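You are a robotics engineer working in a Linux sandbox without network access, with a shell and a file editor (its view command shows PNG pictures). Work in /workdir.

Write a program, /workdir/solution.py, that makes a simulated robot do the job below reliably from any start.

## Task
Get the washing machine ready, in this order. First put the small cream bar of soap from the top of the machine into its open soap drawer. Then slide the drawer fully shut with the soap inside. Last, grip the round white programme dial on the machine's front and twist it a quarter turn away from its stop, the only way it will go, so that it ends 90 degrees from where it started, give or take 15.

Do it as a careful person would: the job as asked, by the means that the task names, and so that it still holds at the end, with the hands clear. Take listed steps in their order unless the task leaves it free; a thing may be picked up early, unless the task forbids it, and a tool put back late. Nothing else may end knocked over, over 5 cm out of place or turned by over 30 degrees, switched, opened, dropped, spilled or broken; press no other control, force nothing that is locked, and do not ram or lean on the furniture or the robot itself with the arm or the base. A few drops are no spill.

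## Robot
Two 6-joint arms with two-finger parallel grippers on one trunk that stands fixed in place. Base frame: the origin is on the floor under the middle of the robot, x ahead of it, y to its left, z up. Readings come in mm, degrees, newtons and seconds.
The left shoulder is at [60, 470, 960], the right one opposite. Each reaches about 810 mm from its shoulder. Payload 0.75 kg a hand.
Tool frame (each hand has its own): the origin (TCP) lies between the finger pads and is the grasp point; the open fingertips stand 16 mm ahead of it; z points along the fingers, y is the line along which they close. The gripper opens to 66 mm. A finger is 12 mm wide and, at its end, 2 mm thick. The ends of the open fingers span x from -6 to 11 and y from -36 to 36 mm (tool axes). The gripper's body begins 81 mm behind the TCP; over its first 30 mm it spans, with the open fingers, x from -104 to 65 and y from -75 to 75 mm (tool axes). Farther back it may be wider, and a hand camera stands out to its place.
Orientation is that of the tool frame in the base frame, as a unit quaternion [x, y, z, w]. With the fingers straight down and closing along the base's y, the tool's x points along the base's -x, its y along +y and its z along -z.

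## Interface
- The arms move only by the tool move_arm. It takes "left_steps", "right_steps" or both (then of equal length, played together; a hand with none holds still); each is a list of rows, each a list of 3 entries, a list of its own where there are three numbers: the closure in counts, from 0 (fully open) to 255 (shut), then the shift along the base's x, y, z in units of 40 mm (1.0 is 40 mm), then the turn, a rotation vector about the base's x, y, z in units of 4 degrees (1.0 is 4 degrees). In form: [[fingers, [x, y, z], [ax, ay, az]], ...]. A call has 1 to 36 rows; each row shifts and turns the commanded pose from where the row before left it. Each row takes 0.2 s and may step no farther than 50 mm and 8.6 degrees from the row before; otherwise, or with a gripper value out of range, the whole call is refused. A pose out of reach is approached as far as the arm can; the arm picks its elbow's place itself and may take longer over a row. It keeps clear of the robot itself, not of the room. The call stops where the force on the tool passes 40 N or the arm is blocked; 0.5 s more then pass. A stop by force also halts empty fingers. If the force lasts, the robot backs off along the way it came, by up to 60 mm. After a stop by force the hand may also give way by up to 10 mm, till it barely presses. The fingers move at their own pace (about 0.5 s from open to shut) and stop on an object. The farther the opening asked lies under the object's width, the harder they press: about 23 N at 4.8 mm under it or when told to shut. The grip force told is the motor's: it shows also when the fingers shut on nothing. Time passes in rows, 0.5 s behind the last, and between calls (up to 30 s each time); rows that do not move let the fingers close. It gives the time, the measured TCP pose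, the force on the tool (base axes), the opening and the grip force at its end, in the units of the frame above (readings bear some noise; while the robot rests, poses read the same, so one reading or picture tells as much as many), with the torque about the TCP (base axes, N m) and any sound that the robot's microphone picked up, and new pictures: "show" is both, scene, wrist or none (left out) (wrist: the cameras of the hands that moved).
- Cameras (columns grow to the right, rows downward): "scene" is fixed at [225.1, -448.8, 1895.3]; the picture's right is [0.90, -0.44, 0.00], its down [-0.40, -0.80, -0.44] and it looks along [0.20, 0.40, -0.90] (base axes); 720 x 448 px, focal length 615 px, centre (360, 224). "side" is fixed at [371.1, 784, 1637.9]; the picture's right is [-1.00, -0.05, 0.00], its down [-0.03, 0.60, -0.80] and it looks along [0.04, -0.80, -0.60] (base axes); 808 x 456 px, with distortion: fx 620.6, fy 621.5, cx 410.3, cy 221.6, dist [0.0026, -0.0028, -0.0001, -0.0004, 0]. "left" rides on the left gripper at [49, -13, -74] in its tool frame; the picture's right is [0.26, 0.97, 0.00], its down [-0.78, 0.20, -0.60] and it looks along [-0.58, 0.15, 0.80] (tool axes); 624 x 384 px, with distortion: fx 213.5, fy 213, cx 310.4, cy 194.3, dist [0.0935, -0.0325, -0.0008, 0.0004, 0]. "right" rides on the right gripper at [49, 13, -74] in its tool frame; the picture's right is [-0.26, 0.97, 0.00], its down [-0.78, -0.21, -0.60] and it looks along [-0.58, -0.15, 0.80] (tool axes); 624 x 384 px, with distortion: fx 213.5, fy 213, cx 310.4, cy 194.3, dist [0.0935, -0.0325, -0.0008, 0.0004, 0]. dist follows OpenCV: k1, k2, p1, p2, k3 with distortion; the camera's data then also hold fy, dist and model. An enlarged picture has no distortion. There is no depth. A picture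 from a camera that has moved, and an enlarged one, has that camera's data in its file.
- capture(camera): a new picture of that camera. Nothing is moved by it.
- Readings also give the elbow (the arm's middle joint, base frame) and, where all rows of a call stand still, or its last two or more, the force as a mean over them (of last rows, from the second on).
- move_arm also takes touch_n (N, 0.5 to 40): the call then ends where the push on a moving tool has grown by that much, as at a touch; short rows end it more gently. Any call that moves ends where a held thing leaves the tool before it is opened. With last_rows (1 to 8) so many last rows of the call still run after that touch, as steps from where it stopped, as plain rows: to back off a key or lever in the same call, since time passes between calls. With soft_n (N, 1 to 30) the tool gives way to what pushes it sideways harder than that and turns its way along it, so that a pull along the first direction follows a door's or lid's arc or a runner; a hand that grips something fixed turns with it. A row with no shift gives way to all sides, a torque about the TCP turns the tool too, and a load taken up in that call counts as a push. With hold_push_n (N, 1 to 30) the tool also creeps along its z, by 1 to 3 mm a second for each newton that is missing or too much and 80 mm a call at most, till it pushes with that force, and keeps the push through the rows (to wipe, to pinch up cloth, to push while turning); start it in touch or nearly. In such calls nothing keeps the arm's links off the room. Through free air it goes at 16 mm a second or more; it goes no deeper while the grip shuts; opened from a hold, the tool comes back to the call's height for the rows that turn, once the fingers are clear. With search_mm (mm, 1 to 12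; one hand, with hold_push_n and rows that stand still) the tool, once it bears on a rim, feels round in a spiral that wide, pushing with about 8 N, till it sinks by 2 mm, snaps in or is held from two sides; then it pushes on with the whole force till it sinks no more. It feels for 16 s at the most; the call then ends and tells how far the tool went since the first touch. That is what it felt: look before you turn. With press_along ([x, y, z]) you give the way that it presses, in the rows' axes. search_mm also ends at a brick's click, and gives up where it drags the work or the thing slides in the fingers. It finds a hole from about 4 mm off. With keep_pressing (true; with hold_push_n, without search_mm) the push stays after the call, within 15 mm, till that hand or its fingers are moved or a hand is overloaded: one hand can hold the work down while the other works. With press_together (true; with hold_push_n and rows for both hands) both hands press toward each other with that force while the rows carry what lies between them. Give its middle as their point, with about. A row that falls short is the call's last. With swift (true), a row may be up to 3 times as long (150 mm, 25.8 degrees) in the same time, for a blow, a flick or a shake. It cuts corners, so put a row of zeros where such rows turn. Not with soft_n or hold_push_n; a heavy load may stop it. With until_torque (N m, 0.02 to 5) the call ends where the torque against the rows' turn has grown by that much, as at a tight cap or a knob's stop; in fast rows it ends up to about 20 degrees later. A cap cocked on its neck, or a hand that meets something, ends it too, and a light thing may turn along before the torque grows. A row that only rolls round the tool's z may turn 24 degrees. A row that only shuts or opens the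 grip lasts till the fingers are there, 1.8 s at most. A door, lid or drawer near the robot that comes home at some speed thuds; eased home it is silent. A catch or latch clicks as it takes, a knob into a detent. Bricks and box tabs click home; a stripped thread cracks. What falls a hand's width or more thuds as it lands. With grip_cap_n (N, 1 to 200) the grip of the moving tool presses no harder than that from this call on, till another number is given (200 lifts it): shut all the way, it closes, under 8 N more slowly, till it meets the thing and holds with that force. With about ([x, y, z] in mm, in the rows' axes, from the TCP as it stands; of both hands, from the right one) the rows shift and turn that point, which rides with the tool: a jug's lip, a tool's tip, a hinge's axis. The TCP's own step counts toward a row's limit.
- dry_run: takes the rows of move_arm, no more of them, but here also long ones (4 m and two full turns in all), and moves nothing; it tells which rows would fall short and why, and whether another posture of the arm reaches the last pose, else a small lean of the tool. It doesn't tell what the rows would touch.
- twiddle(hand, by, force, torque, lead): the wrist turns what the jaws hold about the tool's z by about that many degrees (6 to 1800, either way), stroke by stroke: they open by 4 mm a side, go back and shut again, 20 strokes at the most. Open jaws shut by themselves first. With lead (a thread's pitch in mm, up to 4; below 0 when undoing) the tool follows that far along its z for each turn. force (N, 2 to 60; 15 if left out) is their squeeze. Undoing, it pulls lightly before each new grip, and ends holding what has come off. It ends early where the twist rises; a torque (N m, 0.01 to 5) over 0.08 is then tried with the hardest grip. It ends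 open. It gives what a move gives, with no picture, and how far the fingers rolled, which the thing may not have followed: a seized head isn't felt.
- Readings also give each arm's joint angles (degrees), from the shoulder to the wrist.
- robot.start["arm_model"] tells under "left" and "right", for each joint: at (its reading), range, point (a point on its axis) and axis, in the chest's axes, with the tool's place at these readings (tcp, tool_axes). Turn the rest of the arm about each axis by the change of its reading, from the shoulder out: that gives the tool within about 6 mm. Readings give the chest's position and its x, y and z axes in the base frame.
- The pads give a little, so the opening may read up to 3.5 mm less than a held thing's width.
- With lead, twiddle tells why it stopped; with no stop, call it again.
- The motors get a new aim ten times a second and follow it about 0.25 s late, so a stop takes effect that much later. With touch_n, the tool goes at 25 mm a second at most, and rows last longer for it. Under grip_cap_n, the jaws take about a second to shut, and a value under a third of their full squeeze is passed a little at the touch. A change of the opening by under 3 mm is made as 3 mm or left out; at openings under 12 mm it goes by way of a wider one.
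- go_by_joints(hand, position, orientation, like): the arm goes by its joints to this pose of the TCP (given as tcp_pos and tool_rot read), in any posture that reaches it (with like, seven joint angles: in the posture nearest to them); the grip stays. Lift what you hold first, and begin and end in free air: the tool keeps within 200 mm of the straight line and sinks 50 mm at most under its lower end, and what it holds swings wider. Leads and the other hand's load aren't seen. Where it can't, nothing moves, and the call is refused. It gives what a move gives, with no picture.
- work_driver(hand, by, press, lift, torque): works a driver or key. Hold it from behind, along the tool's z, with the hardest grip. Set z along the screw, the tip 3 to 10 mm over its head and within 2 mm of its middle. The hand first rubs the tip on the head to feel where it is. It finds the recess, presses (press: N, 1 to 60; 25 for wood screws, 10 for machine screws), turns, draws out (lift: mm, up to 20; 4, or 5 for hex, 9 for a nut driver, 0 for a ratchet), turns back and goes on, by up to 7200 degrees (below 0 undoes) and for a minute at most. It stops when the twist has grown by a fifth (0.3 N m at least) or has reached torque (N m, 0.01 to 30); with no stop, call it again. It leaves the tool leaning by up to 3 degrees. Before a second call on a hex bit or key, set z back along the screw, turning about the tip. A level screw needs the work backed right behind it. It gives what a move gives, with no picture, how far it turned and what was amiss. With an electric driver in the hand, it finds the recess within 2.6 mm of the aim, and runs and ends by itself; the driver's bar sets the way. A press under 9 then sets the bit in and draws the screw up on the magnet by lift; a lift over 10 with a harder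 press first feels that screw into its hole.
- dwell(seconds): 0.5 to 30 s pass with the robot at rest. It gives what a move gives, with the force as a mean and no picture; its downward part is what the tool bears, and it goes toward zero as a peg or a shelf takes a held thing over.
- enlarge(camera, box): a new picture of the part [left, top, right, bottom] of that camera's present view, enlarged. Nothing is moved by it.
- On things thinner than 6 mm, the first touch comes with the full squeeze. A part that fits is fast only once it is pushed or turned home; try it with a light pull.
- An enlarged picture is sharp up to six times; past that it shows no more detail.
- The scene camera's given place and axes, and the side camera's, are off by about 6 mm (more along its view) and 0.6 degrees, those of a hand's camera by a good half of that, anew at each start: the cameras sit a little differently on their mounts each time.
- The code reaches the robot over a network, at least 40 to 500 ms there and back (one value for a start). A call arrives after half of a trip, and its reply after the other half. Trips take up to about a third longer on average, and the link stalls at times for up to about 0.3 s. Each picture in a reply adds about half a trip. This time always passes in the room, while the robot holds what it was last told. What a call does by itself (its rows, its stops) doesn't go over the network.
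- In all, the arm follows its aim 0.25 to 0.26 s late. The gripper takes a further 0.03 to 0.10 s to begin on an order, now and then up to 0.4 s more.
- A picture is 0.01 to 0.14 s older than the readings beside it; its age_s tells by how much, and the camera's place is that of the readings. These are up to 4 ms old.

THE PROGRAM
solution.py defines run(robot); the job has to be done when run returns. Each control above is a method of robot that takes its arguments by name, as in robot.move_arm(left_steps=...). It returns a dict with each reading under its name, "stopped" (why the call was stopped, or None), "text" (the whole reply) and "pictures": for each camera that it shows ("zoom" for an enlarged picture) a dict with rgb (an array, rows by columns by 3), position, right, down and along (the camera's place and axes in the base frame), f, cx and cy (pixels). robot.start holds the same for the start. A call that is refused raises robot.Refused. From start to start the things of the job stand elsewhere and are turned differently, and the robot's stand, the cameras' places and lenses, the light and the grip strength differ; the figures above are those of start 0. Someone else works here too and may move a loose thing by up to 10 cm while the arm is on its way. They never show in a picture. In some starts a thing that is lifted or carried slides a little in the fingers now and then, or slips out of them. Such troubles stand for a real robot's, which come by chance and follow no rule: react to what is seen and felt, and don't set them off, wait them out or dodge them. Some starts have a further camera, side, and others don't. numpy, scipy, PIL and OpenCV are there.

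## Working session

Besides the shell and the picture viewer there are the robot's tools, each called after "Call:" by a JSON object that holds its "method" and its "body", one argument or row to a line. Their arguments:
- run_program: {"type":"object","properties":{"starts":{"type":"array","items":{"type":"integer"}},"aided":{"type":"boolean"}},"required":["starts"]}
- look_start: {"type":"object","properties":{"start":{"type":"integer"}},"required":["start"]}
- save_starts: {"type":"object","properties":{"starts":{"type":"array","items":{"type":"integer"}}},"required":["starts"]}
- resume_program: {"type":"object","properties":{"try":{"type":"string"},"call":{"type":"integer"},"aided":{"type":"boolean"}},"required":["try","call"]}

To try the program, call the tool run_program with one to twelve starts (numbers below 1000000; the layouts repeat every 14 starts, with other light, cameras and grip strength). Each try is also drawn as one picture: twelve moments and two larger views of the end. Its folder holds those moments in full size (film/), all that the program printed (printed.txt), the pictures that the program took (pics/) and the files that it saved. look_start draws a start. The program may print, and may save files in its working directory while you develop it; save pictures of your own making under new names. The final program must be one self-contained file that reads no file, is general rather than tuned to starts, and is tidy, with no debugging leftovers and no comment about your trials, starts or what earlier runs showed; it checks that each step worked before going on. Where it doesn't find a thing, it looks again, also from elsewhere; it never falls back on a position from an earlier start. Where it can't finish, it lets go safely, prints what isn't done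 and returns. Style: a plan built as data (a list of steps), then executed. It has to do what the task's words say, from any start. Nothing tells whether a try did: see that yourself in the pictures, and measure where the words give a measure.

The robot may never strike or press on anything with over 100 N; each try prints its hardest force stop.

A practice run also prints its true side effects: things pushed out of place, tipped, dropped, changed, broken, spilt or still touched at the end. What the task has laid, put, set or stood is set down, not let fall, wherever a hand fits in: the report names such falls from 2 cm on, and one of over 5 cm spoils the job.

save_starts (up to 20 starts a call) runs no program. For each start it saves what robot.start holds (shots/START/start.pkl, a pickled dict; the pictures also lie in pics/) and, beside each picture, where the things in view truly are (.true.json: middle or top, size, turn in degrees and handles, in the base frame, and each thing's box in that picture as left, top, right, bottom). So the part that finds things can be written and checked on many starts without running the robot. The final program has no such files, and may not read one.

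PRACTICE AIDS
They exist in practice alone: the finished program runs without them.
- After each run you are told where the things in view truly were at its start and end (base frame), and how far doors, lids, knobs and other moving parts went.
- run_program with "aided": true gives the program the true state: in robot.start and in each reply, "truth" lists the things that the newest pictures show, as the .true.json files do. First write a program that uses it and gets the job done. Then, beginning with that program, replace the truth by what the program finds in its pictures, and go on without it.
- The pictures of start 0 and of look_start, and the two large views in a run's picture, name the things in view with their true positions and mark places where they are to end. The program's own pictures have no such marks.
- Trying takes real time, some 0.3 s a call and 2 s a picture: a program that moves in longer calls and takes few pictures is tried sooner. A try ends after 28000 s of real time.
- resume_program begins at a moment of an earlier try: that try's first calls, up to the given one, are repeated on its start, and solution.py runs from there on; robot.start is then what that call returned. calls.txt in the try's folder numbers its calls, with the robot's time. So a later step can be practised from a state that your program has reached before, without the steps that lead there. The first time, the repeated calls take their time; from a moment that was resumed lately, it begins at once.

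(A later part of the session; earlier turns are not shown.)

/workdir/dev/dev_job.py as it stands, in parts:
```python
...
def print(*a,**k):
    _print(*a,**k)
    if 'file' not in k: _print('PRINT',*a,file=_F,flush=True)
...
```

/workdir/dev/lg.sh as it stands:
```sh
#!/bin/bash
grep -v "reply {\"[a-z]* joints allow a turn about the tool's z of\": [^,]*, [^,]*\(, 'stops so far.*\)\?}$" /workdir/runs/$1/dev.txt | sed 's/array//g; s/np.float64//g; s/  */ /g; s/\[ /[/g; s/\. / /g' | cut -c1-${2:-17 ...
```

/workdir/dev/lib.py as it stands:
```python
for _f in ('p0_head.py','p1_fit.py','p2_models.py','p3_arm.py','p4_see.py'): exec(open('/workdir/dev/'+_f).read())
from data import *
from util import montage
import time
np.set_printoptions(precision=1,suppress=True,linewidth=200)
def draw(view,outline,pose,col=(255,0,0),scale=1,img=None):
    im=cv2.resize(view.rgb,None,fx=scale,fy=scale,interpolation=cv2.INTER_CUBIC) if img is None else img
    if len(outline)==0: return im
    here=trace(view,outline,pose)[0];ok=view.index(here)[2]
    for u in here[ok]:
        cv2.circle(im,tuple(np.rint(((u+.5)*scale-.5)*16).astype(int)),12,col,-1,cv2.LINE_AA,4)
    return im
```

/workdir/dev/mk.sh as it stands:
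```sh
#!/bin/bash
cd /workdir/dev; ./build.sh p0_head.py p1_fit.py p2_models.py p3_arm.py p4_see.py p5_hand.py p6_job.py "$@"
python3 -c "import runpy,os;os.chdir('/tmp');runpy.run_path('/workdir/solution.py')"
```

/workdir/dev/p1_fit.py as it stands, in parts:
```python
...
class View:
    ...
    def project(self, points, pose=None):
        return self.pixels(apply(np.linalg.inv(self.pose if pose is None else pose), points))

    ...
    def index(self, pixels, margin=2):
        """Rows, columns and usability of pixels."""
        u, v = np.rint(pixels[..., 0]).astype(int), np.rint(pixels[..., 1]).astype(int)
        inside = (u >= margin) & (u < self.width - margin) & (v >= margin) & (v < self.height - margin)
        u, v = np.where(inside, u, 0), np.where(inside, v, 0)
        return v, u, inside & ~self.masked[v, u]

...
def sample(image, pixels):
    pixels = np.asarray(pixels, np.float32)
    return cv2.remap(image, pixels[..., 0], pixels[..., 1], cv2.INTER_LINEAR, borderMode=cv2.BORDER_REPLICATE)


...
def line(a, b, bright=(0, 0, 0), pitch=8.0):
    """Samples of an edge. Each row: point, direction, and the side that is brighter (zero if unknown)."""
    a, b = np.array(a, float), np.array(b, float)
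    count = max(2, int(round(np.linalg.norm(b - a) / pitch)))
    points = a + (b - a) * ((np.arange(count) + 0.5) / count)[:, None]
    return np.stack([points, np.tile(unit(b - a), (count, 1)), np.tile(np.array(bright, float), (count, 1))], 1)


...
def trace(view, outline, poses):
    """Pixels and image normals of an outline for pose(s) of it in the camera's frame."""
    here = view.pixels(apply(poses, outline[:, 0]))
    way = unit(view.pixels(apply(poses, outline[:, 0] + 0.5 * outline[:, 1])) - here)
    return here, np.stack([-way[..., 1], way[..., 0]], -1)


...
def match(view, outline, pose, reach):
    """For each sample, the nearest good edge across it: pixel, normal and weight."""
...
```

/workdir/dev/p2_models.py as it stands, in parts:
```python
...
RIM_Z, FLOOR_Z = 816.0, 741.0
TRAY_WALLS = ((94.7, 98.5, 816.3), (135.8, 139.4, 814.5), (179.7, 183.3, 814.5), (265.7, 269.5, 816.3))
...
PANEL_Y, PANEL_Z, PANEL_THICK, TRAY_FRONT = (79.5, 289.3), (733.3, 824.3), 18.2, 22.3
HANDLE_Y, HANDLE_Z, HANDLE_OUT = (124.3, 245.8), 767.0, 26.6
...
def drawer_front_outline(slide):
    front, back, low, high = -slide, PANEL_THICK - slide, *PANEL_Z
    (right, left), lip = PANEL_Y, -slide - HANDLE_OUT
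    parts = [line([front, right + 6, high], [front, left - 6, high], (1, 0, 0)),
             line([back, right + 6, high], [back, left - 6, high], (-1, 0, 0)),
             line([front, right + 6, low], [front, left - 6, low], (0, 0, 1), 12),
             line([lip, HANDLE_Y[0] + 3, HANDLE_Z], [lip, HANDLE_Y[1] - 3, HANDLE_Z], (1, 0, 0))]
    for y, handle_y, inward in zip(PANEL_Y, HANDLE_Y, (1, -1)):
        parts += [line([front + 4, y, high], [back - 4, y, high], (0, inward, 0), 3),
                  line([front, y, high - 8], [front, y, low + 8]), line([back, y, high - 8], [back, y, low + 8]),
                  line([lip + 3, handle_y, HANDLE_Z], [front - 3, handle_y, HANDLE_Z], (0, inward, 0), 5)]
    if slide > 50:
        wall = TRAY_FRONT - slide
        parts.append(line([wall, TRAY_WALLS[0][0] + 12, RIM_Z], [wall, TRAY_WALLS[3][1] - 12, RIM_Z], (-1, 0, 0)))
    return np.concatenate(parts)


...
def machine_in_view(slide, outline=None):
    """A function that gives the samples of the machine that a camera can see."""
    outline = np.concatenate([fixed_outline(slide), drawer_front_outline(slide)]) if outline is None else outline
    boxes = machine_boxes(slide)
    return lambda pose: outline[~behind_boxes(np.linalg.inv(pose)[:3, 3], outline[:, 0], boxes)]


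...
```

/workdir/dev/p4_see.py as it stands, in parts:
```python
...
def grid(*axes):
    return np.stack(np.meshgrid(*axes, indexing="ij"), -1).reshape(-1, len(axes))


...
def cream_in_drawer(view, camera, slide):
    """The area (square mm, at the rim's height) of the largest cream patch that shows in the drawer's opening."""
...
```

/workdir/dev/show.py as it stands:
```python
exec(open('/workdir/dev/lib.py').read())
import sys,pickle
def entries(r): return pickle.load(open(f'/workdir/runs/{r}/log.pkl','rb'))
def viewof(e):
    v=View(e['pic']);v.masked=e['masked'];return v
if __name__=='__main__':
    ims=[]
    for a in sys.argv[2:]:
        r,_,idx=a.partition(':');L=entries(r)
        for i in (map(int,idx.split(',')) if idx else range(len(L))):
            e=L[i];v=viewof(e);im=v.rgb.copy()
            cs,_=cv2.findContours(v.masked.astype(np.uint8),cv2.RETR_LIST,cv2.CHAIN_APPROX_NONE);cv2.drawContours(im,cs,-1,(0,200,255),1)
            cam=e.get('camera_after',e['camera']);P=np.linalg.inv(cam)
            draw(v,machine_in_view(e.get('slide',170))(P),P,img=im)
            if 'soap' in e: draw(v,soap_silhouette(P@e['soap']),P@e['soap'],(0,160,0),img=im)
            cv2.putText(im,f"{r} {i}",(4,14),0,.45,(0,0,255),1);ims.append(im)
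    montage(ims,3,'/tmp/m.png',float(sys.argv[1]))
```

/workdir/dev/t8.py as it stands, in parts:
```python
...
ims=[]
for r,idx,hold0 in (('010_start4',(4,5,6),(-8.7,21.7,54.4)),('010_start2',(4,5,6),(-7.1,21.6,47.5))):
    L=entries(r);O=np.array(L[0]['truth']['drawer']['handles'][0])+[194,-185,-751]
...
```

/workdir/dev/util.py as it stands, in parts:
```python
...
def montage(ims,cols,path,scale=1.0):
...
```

```bash
cd /workdir/dev; for s in 3 5 6; do ./lg.sh 011_start$s 250 | grep -v "^ drive\|^look" ; done; ./lg.sh 011_start1 | head -20; cat data.py
```

```text
== find the washing machine
 find_slide ((170.0), (0.5045799432265432))
 obstacles [[34.0, 183.0, 42.0]]
== take the soap
 locate True [2.6 1.6 -0.3 -1.6 0.3 -0.8] sup 0.84 n 254
 spot (([109.4, -119.7]), (31.1), ([0., -0., -0.])) lastfit 0.98 n 40 true (([110., -118., 860.]), 30.0, 0)
 touch take pitch 36 st 479 room 220
 spot (([116.5, -123.2]), (29.4), ([-7 , 1.3, -0.9])) lastfit 0.97 n 73 true (([110., -118., 860.]), 30.0, 0)
 touch take pitch 36 st 489 room 223
 spot (([114.9, -124.3]), (29.3), ([2.9, -0.3, 0.5])) lastfit 0.94 n 71 true (([110., -118., 860.]), 30.0, 0)
 spot (([113.4, -124.5]), (29.9), ([-0.3, -0.1, 0.1])) lastfit 0.72 n 60 true (([110., -118., 860.]), 30.0, 0)
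 grip [-3.4 -0 17.4] ang 53.8 gap 47.2 23.9
== put the soap into the drawer
 hold [-3.1 -0.1 18.6] sup 0.84 ang 54.0 soap est [52.7 17.2 923.8] true (([49., 21., 926.]), 59.0, 66)
 hold [-3.2 0.2 18.3] sup 0.85 ang 54.6 soap est [-76.3 137.4 897.2] true (([-82., 141., 900.]), -88.0, 68)
 locate True [-2.3 4.4 -1.9 -0.7 0.4 0.7] sup 0.82 n 140
 hold [-3.2 0.2 18.3] sup 0.54 ang 54.6 soap est [-80.7 222.4 877.1] true (([-82., 223., 878.]), -90.0, 68)
 locate True [-2.3 4.1 -0.5 -0.6 0.2 0.4] sup 0.77 n 129
 hold [-2.8 0.1 18.1] sup 0.86 ang 53.9 soap est [-80 219.6 817.3] true (([-80., 220., 817.]), -90.0, 62)
 locate True [-2.2 4.7 -0.3 -0.8 0.2 0.2] sup 0.70 n 106
 locate True [-0.8 3.6 -0.4 -0.7 0.4 0.1] sup 0.79 n 167
 find_slide ((171.0), (0.5448911729622161))
 drawer True 171.0 true 171.3 (([-83., 222., 751.]), 89.0, 0)
 cream 1647
== shut the drawer
 locate True [2.1 0.5 2.2 -1.3 -0.3 -0.4] sup 0.72 n 244
 reply {'heard': 'click'}
 press 8.0 tcp [509.5 -16.3 800.4] F [-11.5 -8.4 7.4] t 85.8 clock: 85.8
left_tcp_pos: [296.9, 637.9, 1139.4]
left_tool_rot: [-0.172, 0.976, 0.016, 0.132]
left_ft_force: [0.7, 1.4, -0.1]
left_mean force: [1.1, 0.93, 0.19]
left_moment: [0.02, 0.0, 0.01]
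left_finger_gap: 66.1
left_grip_force: 0.1
left_joint angles: [-39.3
 locate True [-1.9 1.9 1.8 -2.1 -0.4 -1.3] sup 0.64 n 64
 find_slide ((13.0), (0.19260465748800007))
 drawer False 0.0 true -0.0 (([88., 222., 751.]), 89.0, 0)
 locate True [-1.2 7.5 0.4 -2.1 -0.2 -1.3] sup 0.80 n 102
 find_slide ((2.0), (0.30374507930791306))
 drawer True 2.0 true -0.0 (([88., 222., 751.]), 89.0, 0)
== turn the dial a quarter turn
 locate True [5.3 10.3 5.7 1 -1.7 1.2] sup 0.71 n 103
 locate True [4 14.3 6.1 1.8 -0.8 1.6] sup 0.77 n 79
 dial -0.2523312081086715 true 0.0
 reply {'heard': 'click, click'}
 locate True [4.1 13.5 6.2 1.8 -0.8 1.7] sup 0.76 n 72
 dial 90.7807862385963 true 89.4
== take the hand away
PRINT The soap is in the drawer, the drawer is shut and the dial is turned.
== find the washing machine
 find_slide ((170.0), (0.5756730038746175))
 obstacles [[154.0, 258.0, 42.0]]
== take the soap
 locate True [7.3 -0.4 -1.3 -3.2 -2.5 1.4] sup 0.83 n 246
 spot (([174 , -18.9]), (55.8), ([0.6, -0 , -0.2])) lastfit 0.98 n 81 true (([168., -19., 860.]), 56.0, 0)
 touch take pitch 36 st 551 room 182
 spot (([173.5, -21.9]), (56.1), ([-7.1, 0.8, 0.8])) lastfit 0.98 n 74 true (([168., -19., 860.]), 56.0, 0)
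 touch take pitch 36 st 550 room 185
 spot (([172.6, -23.8]), (55.7), ([1.6, -0.3, 0.2])) lastfit 0.97 n 69 true (([168., -19., 860.]), 56.0, 0)
 spot (([171 , -24.4]), (56.1), ([0 , -0.1, 0 ])) lastfit 0.80 n 58 true (([168., -19., 860.]), 56.0, 0)
 grip [-4.7 0 16.5] ang 54.1 gap 47.0 32.3
== put the soap into the drawer
 hold [-4.6 0.5 16 ] sup 0.90 ang 53.8 soap est [49.7 16.8 926.1] true (([48., 21., 927.]), 61.0, 65)
 hold [-4.6 0.5 16 ] sup 0.96 ang 54.0 soap est [-70.5 133.3 900.2] true (([-73., 138., 900.]), -88.0, 68)
 locate True [4.8 1.1 -7 -2.6 -1.7 2.7] sup 0.87 n 159
 hold [-4.1 0.5 16.8] sup 0.60 ang 55.5 soap est [-81.7 221.4 874.9] true (([-80., 223., 876.]), -89.0, 67)
 locate True [5.6 1.8 -5.6 -2.5 -2.5 2.3] sup 0.83 n 136
 hold [-4.5 0.6 15.7] sup 0.93 ang 53.9 soap est [-84.5 218.5 817 ] true (([-84., 220., 817.]), -89.0, 62)
 locate True [5.9 1.5 -4.5 -2.5 -2.5 2.4] sup 0.74 n 111
 locate True [6.4 1.4 -5.5 -2.7 -2.4 2.1] sup 0.86 n 167
 find_slide ((170.0), (0.5806263342877418))
 drawer True 170.0 true 170.0 (([-77., 223., 751.]), 89.0, 0)
 cream 1262
== shut the drawer
 locate True [12.3 0.7 -0.4 -2.5 -2.5 2.1] sup 0.77 n 235
 reply {'heard': 'click'}
 press 8.0 tcp [461.2 -24.8 801.7] F [-14 -14.1 7.3] t 88.0 clock: 88.0
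left_tcp_pos: [296.5, 637.3, 1139.8]
left_tool_rot: [-0.172, 0.976, 0.02, 0.134]
left_ft_force: [1.4, 0.9, 0.4]
left_mean force: [1.02, 0.74, 0.31]
left_moment: [-0.01, -0.01, 0.04]
left_finger_gap: 65.9
left_grip_force: 0.1
left_joint angles: [-38
 locate True [9.3 0.4 -2.4 -3.6 -2.7 1.2] sup 0.72 n 73
 find_slide ((13.0), (0.1856060733971939))
 drawer False 0.0 true -0.0 (([93., 223., 751.]), 89.0, 0)
 locate True [8.6 5 -2.7 -3.2 -2.4 1.2] sup 0.75 n 103
 find_slide ((2.0), (0.3495756050493637))
 drawer True 2.0 true -0.0 (([93., 223., 751.]), 89.0, 0)
== turn the dial a quarter turn
 locate True [8.3 12 3.8 -1.9 -2.4 3.5] sup 0.66 n 113
 locate True [7.9 17.2 3.8 -1.3 -1.4 3.5] sup 0.74 n 83
 dial -0.6567554647760119 true 0.0
 reply {'heard': 'click, click'}
 locate True [8 16.6 3.6 -0.9 -2 3.9] sup 0.70 n 79
 dial 91.58978727289565 true 89.4
== take the hand away
PRINT The soap is in the drawer, the drawer is shut and the dial is turned.
== find the washing machine
 find_slide ((170.0), (0.6177884797212715))
 obstacles [[56.0, 197.0, 42.0]]
== take the soap
 locate True [1.3 -20.2 -1.3 -0.4 0.7 0.8] sup 0.87 n 267
 spot (([97.4, 64.1]), (35.1), ([0.4, 0.1, -0.1])) lastfit 0.89 n 50 true (([95., 62., 860.]), 34.0, 0)
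 touch take pitch 36 st 503 room 55
 spot (([98.3, 64.2]), (34.9), ([-3.4, 1 , -2 ])) lastfit 0.98 n 74 true (([95., 62., 860.]), 34.0, 0)
 touch take pitch 36 st 511 room 55
 spot (([96.6, 63 ]), (34.9), ([1.6, -0.3, 0.4])) lastfit 0.95 n 69 true (([95., 62., 860.]), 34.0, 0)
 spot (([95.9, 61.9]), (34.3), ([0.2, -0.1, 0.2])) lastfit 0.80 n 57 true (([95., 62., 860.]), 34.0, 0)
 grip [-6.2 0 17.5] ang 54.2 gap 46.9 33.0
== put the soap into the drawer
 hold [-6.2 -0 17.9] sup 0.89 ang 54.5 soap est [47.7 21.4 923.7] true (([47., 23., 926.]), 60.0, 64)
 hold [-6 0.3 17.7] sup 0.87 ang 54.3 soap est [-74.3 130.7 893.4] true (([-76., 130., 895.]), -90.0, 66)
 locate True [1 -22.3 -1.8 -0.3 0.7 1 ] sup 0.89 n 125
 hold [-5.4 0.1 18.6] sup 0.60 ang 56.8 soap est [-81.9 224 878.2] true (([-83., 224., 879.]), -89.0, 67)
 locate True [-0.1 -22.3 -1.2 -0.5 0.2 0.9] sup 0.82 n 134
 hold [-5.9 0 17.4] sup 0.90 ang 54.6 soap est [-83.3 216.1 819.2] true (([-83., 217., 819.]), -90.0, 61)
 locate True [0 -22.4 -1 -0.5 0.2 0.9] sup 0.70 n 120
 locate True [0.2 -22.1 -1.1 -0.6 0.3 1 ] sup 0.76 n 167
 find_slide ((170.0), (0.5254549233902999))
 drawer True 170.0 true 170.0 (([-79., 225., 751.]), 89.0, 0)
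 cream 213
== shut the drawer
 locate True [1.1 -23.9 0 -0.6 0.5 0.8] sup 0.79 n 234
 reply {'heard': 'click'}
 press 8.0 tcp [455.3 -17.2 802.3] F [-22.7 -22.8 11.5] t 87.2 clock: 87.2
left_tcp_pos: [296.2, 640.6, 1138.1]
left_tool_rot: [-0.171, 0.976, 0.019, 0.133]
left_ft_force: [0.4, 0.2, -0.6]
left_mean force: [0.91, 0.59, 0.23]
left_moment: [0.03, 0.0, 0.06]
left_finger_gap: 66.0
left_grip_force: 0.0
left_joint angles: [-39.
 locate True [-0.5 -23.8 -1.2 -0.5 -0.1 0.6] sup 0.58 n 74
 find_slide ((13.0), (0.18310971724125844))
 drawer False 3.337136846383327 true -0.0 (([91., 225., 751.]), 89.0, 0)
 locate True [0.4 -19.6 -2.6 -0.9 -0.2 -0.4] sup 0.70 n 103
 find_slide ((0.0), (0.29355011844824414))
 drawer True 0.0 true -0.0 (([91., 225., 751.]), 89.0, 0)
== turn the dial a quarter turn
 locate True [4 -25.5 1.4 -0.3 -1 0.4] sup 0.66 n 107
 locate True [4.8 -24.3 1.7 0.5 -1.3 0.4] sup 0.73 n 83
 dial 0.9883080626263165 true 0.0
 reply {'heard': 'click, click'}
 locate True [4.9 -24.3 1.2 0.6 -1.4 0.4] sup 0.71 n 78
 dial 93.29200913092535 true 90.0
== take the hand away
PRINT The soap is in the drawer, the drawer is shut and the dial is turned.
== find the washing machine
 find_slide ((170.0), (0.7007553143681974))
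 obstacles [[168.0, 239.0, 42.0], [381.0, -170.0, 42.0]]
== take the soap
 drive [-60 -30 1020.] err [1.1 5.3 -8.7] 0.7 deg q [41 14 82 -7 72 27.] F [-11 -10 -4.] st 495 t 16.3 
look 0 find_soap/take_soap hand [-58.9 -24.7 1011.3] gap 66.0 mount [1.8 -2.9 0.8]
 locate True [11 17.6 1.9 2.4 -0.2 -1.8] sup 0.90 n 242
 spot (([254 , -30.9]), (-8.4), ([0.3, -0 , -0.2])) lastfit 0.88 n 69 true (([250., -30., 860.]), -8.0, 0)
 touch fetch pitch 57 st 573 room 93
 drive [155.2 -16.3 946 ] err [-1.6 -0.3 -2.1] 1.2 deg q [37 37 74 -63 41 82.] F [-15 -10 2.] st 520 t 22.6 
look 1 see_soap_again/close_in hand [153.6 -16.6 943.8] gap 66.0 mount [1.8 -2.9 0.8]
 spot (([255.2, -30.1]), (-8.9), ([-2.5, 0.2, -0.7])) lastfit 0.95 n 62 true (([250., -30., 860.]), -8.0, 0)
 touch fetch pitch 57 st 577 room 93
 drive [199.6 -21.4 897.6] err [-0.7 1 -1.8] 0.2 deg q [34 49 62 -62 40 79.] F [-19 -13 3.] st 549 t 26.4 
look 2 see_soap_again/close_in hand [198.9 -20.5 895.9] gap 66.0 mount [1.8 -2.9 0.8]
 spot None lastfit 0.20 n 70 true (([312., -5., 860.]), -4.0, 0)
PRINT take the soap: the soap is no longer seen where it lay
== FAILED take the soap
== back off
 drive [166.2 -15.2 952.8] err [0.1 -1.2 1.2] 0.2 deg q [37 39 68 -60 44 77.] F [0 -1 -8.] st 533 t 32.2 
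import pickle,numpy as np,json,glob
def start(s):
    st=pickle.load(open(f'/workdir/shots/{s}/start.pkl','rb'));T={}
    for f in glob.glob(f'/workdir/shots/{s}/pics/*.true.json'):
        d=json.load(open(f));d=d if isinstance(d,list) else d.get('things',d)
        for t in d: T[t['name'].split()[-1]]=t
    O=np.array(T['drawer']['handles'][0])+[194,-185,-751]
    return st,T,O
```

View /workdir/runs/011_start3/film.png

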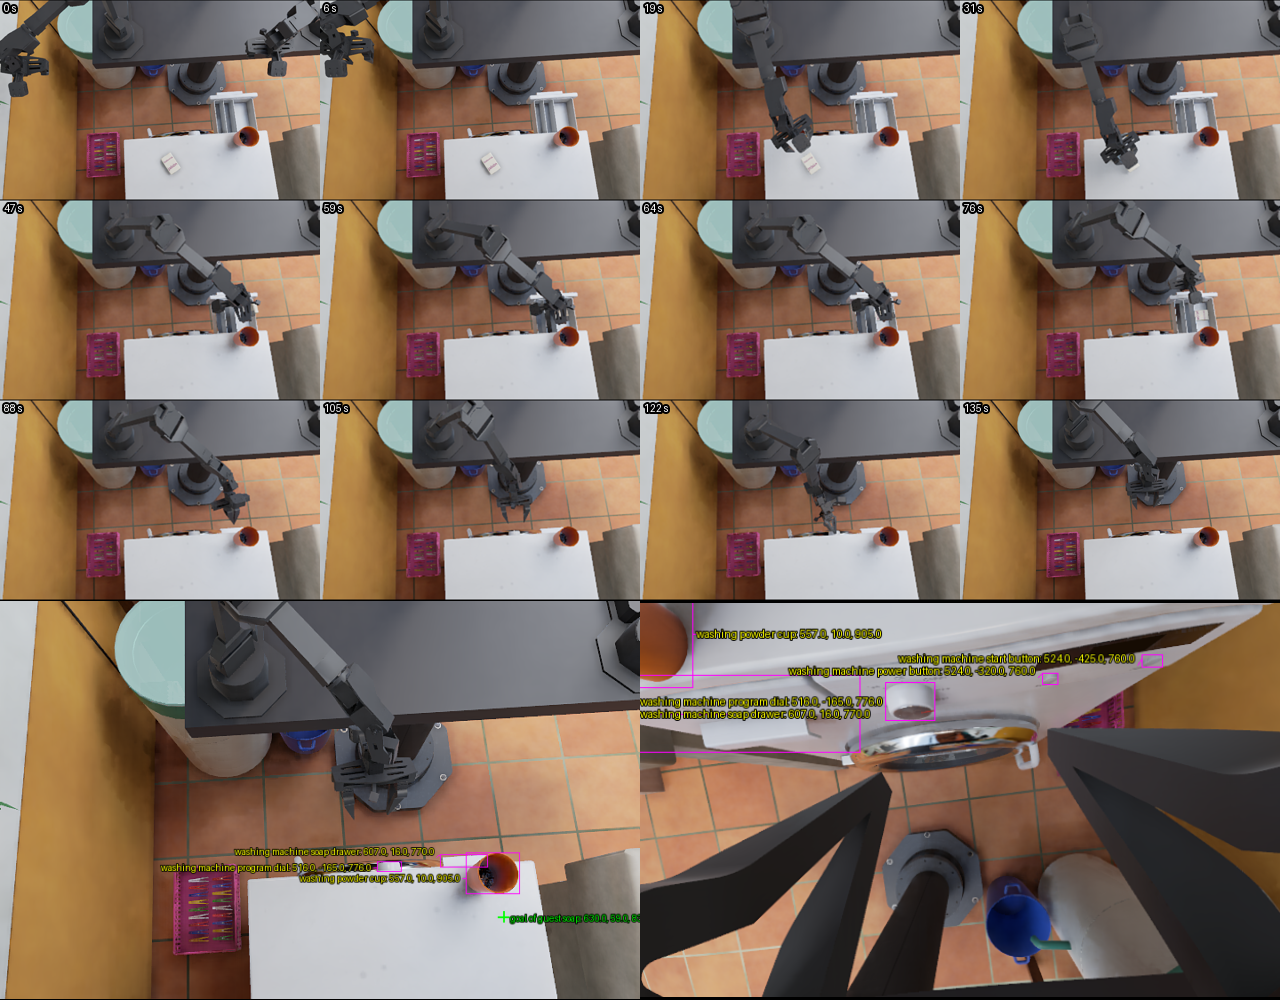

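```bash
cd /workdir/dev; python3 - <<'E'
exec(open('show.py').read().split("if __name__")[0])
for r in ('011_start3','011_start5','011_start6'):
    print(r,[(i,e['tag'].split('/')[0]) for i,e in enumerate(entries(r))])
E
python3 show.py 1.0 011_start3:8,10,11 011_start5:8,10,11 011_start6:8,10,11
```

```text
011_start3 [(0, 'find_soap'), (1, 'see_soap_again'), (2, 'see_soap_again'), (3, 'see_soap_again'), (4, 'see_hold'), (5, 'see_hold'), (6, 'see_hold'), (7, 'see_hold'), (8, 'soap_in_drawer'), (9, 'shut_drawer'), (10, 'shut_drawer'), (11, 'shut_drawer'), (12, 'turn_dial'), (13, 'see_dial'), (14, 'see_dial')]
011_start5 [(0, 'find_soap'), (1, 'see_soap_again'), (2, 'see_soap_again'), (3, 'see_soap_again'), (4, 'see_hold'), (5, 'see_hold'), (6, 'see_hold'), (7, 'see_hold'), (8, 'soap_in_drawer'), (9, 'shut_drawer'), (10, 'shut_drawer'), (11, 'shut_drawer'), (12, 'turn_dial'), (13, 'see_dial'), (14, 'see_dial')]
011_start6 [(0, 'find_soap'), (1, 'see_soap_again'), (2, 'see_soap_again'), (3, 'see_soap_again'), (4, 'see_hold'), (5, 'see_hold'), (6, 'see_hold'), (7, 'see_hold'), (8, 'soap_in_drawer'), (9, 'shut_drawer'), (10, 'shut_drawer'), (11, 'shut_drawer'), (12, 'turn_dial'), (13, 'see_dial'), (14, 'see_dial')]
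```

View /tmp/m.png

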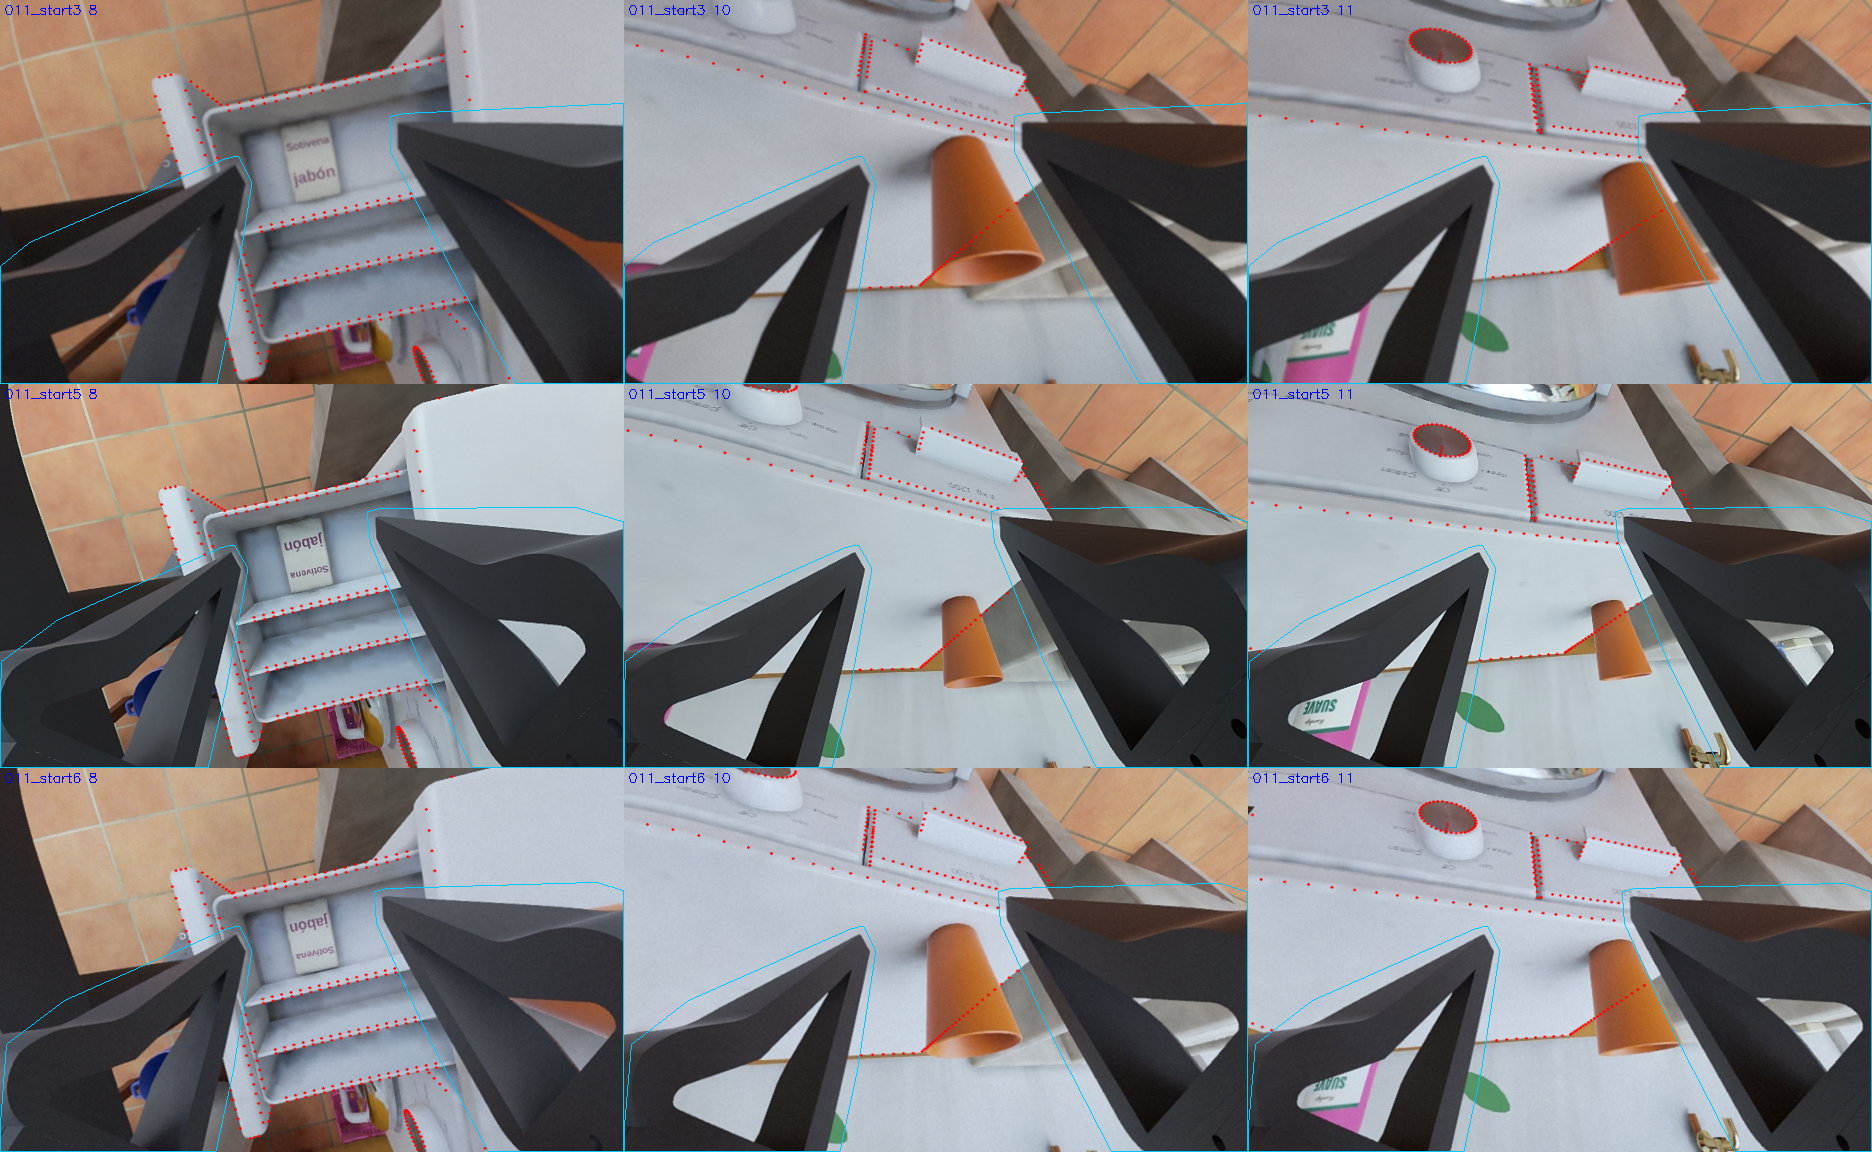

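```bash
cd /workdir/dev; cat > t9.py <<'E'
exec(open('show.py').read().split("if __name__")[0])
ims=[]
for r in ('011_start3','011_start5','011_start6'):
    L=entries(r)
    for i in (10,11,12):
        e=L[i];v=viewof(e);cam=e['camera_after'];pose=np.linalg.inv(cam);row=[]
        for slide in range(0,20):
            o=machine_in_view(slide,drawer_front_outline(slide))(pose);here=trace(v,o,pose)[0];edge,_,w=match(v,o,pose,2);us=v.index(here)[2]
            row.append((us*w*np.exp(-((edge-here)**2).sum(1)/2)).sum())
        print(r,i,np.array(row),us.sum())
    for i in (11,12):
        e=L[i];v=viewof(e);pose=np.linalg.inv(e['camera_after'])
        im=draw(v,machine_in_view(0)(pose),pose,(255,0,0),3)
        ims.append(im[0:560,400:1400] if i==11 else im[100:660,100:1100])
montage(ims,2,'/tmp/m.png',0.9)
E
python3 t9.py
```

```text
011_start3 10 [14.8 14.4 11.7  7.   7.5  7.9  8.8  8.6  7.3  6.2  4.6  6.2  5.8 15.8 12.9  7.7  5.3  5.5  5.   4.3] 84
011_start3 11 [18.1 16.9 18.5 17.2 16.3 13.6 12.2 11.7 11.3 11.8  9.  11.7 12.   8.3  5.1  3.2  3.7  3.6  2.   2.3] 74
011_start3 12 [ 7.7 13.4 17.2 12.9  7.7  7.2  7.5  9.5  7.3  6.3 11.7 17.9 16.9 10.4  7.1  6.2  5.5  4.8  3.4  5.2] 54
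011_start5 10 [14.1 15.  13.9  8.8  8.9 10.   8.8  8.9  9.   6.5  5.9  5.2  5.8 16.1 14.7 10.2  8.   7.3  6.8  8.7] 91
011_start5 11 [19.9 19.2 21.3 21.2 18.4 16.4 12.7 10.3 12.1 13.  11.4 14.  14.7 13.4  9.8  6.8  7.3  7.4  7.2  8.2] 73
011_start5 12 [10.5 14.5 16.7 12.   8.2  6.5 10.3 11.6  8.3  6.9  9.5 14.5 18.8 16.9  8.1  5.7  6.6  7.4  6.8  6.9] 63
011_start6 10 [15.  13.4 12.6  9.9  8.6  9.   9.3  9.2  8.8  8.3  7.5  7.2  7.7 16.5 13.5  9.7  7.3  6.6  7.1  6.6] 92
011_start6 11 [17.3 16.9 16.3 14.3 11.1 10.3  9.   8.1  8.3  6.   6.9 10.1 11.4 10.4  7.8  6.8  6.5  6.2  6.9  7.4] 74
011_start6 12 [11.4 12.7  9.5  5.2  5.4  5.2  3.4  3.7  6.9  8.2  6.6  9.7 13.7 10.3  4.5  2.6  4.2  6.4  5.3  3.7] 50
```

View /tmp/m.png

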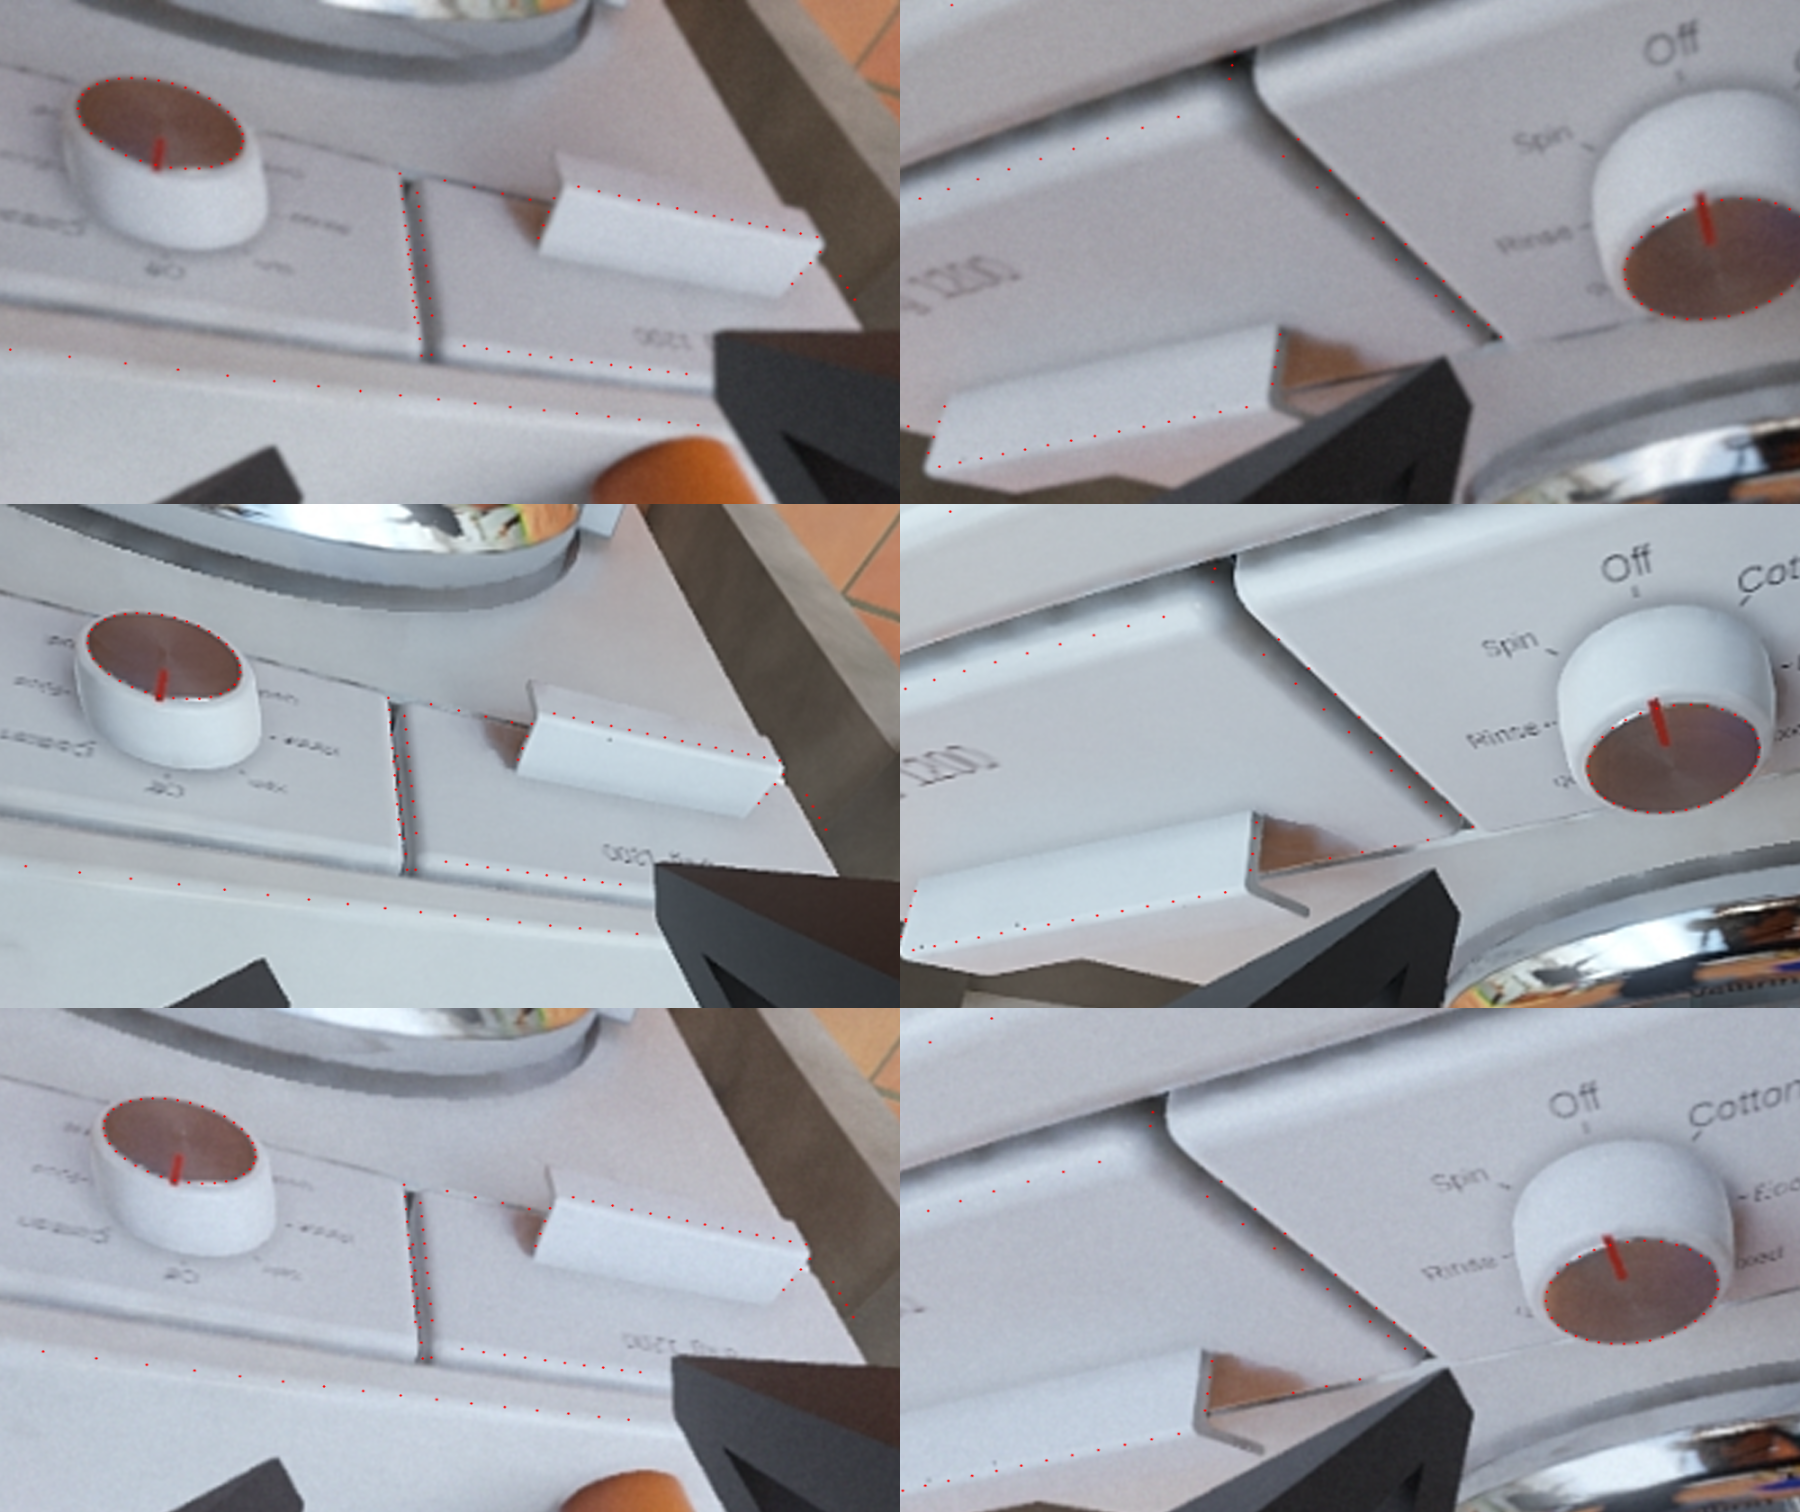

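```bash
cd /workdir/dev; python3 - <<'E'
s=open('p2_models.py').read()
s=s.replace('''             line([lip, HANDLE_Y[0] + 3, HANDLE_Z], [lip, HANDLE_Y[1] - 3, HANDLE_Z], (1, 0, 0))]
''','''             line([lip, HANDLE_Y[0] + 3, HANDLE_Z], [lip, HANDLE_Y[1] - 3, HANDLE_Z], (1, 0, 0), 5),
             line([front, HANDLE_Y[0] + 3, HANDLE_Z], [front, HANDLE_Y[1] - 3, HANDLE_Z], (-1, 0, 0), 5)]
''')
open('p2_models.py','w').write(s)
E
python3 t9.py
cat > t10.py <<'E'
exec(open('show.py').read().split("if __name__")[0])
ims=[]
for r,idx in (('011_start3',(8,5)),('011_start5',(8,5)),('011_start6',(8,5)),('010_start4',(7,4)),('010_start2',(7,4))):
    L=entries(r)
    for i in idx:
        e=L[i];v=viewof(e);cam=e['camera_after'];slide=170
        points = grid(np.arange(TRAY_FRONT - slide + 4, -4, 1.0), np.arange(TRAY_WALLS[0][1] + 2, TRAY_WALLS[3][0] - 2, 1.0), [RIM_Z])
        pixels = v.project(points, cam).reshape(len(np.unique(points[:, 0])), -1, 2)
        seen=v.index(pixels)[2];rgb=sample(v.rgb,pixels)
        c=cv2.GaussianBlur(np.log(rgb.astype(np.float32)+25),(0,0),1.0);c-=np.median(c[seen],axis=0)
        y=c@[.75,.25,-1];y2=c@[0,1,-1]
        g=lambda y:np.dstack([np.clip(128+y*800,0,255).astype(np.uint8)]*3)*seen[...,None]
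        ims.append(np.hstack([rgb,g(y),g(y2)]))
        print(r,i,cream_in_drawer(v,cam,slide))
montage(ims,2,'/tmp/m.png',1.8)
E
python3 t10.py
```

```text
011_start3 10 [28.7 25.  15.5  9.6 11.4 11.2 11.1 10.3  8.7  6.4  4.7  6.2  5.9 16.1 13.1  7.7  5.2  5.2  5.1  4.4] 116
011_start3 11 [29.3 20.5 19.5 19.  18.8 15.5 12.8 12.3 12.5 13.   9.4 11.8 12.3  8.3  5.1  3.2  3.7  3.6  2.1  2.3] 106
011_start3 12 [ 9.  20.5 31.  22.9  9.8  8.1  8.2 10.7  7.8  6.7 12.2 18.3 18.  12.1  7.9  6.5  5.5  5.   4.   5.5] 80
011_start5 10 [28.1 23.4 19.4 16.5 16.5 14.8 10.5  9.9  9.5  7.   6.2  5.4  6.  16.2 15.2 10.4  7.2  6.5  6.6  8.7] 123
011_start5 11 [28.4 22.7 26.5 28.3 24.5 20.2 14.7 12.  14.  15.7 13.  14.6 14.9 13.4  9.8  6.8  7.4  7.6  8.  10.3] 105
011_start5 12 [13.3 26.  33.9 21.4 10.6 11.  17.  16.6 10.1  7.6 10.3 15.4 21.4 19.6  9.6  6.5  6.8  7.4  7.6  7.1] 94
011_start6 10 [25.2 18.7 15.9 13.6 11.1 10.  10.4 10.   9.2  8.5  7.7  7.5  7.5 16.4 13.5 10.2  7.8  6.7  7.5  7.1] 124
011_start6 11 [22.4 18.  17.1 15.4 12.  10.6  9.7  9.4 10.4  6.7  7.  10.1 11.5 10.4  7.7  6.8  6.5  6.5  7.3  7.5] 106
011_start6 12 [19.4 23.5 15.   6.7  6.1  6.1  4.1  4.2  7.6  8.5  7.2 10.9 16.6 12.3  4.9  2.5  4.2  6.4  5.3  3.7] 78
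011_start3 8 1648
011_start3 5 0
011_start5 8 1262
011_start5 5 865
011_start6 8 213
011_start6 5 370
010_start4 7 321
010_start4 4 472
010_start2 7 908
010_start2 4 836
```

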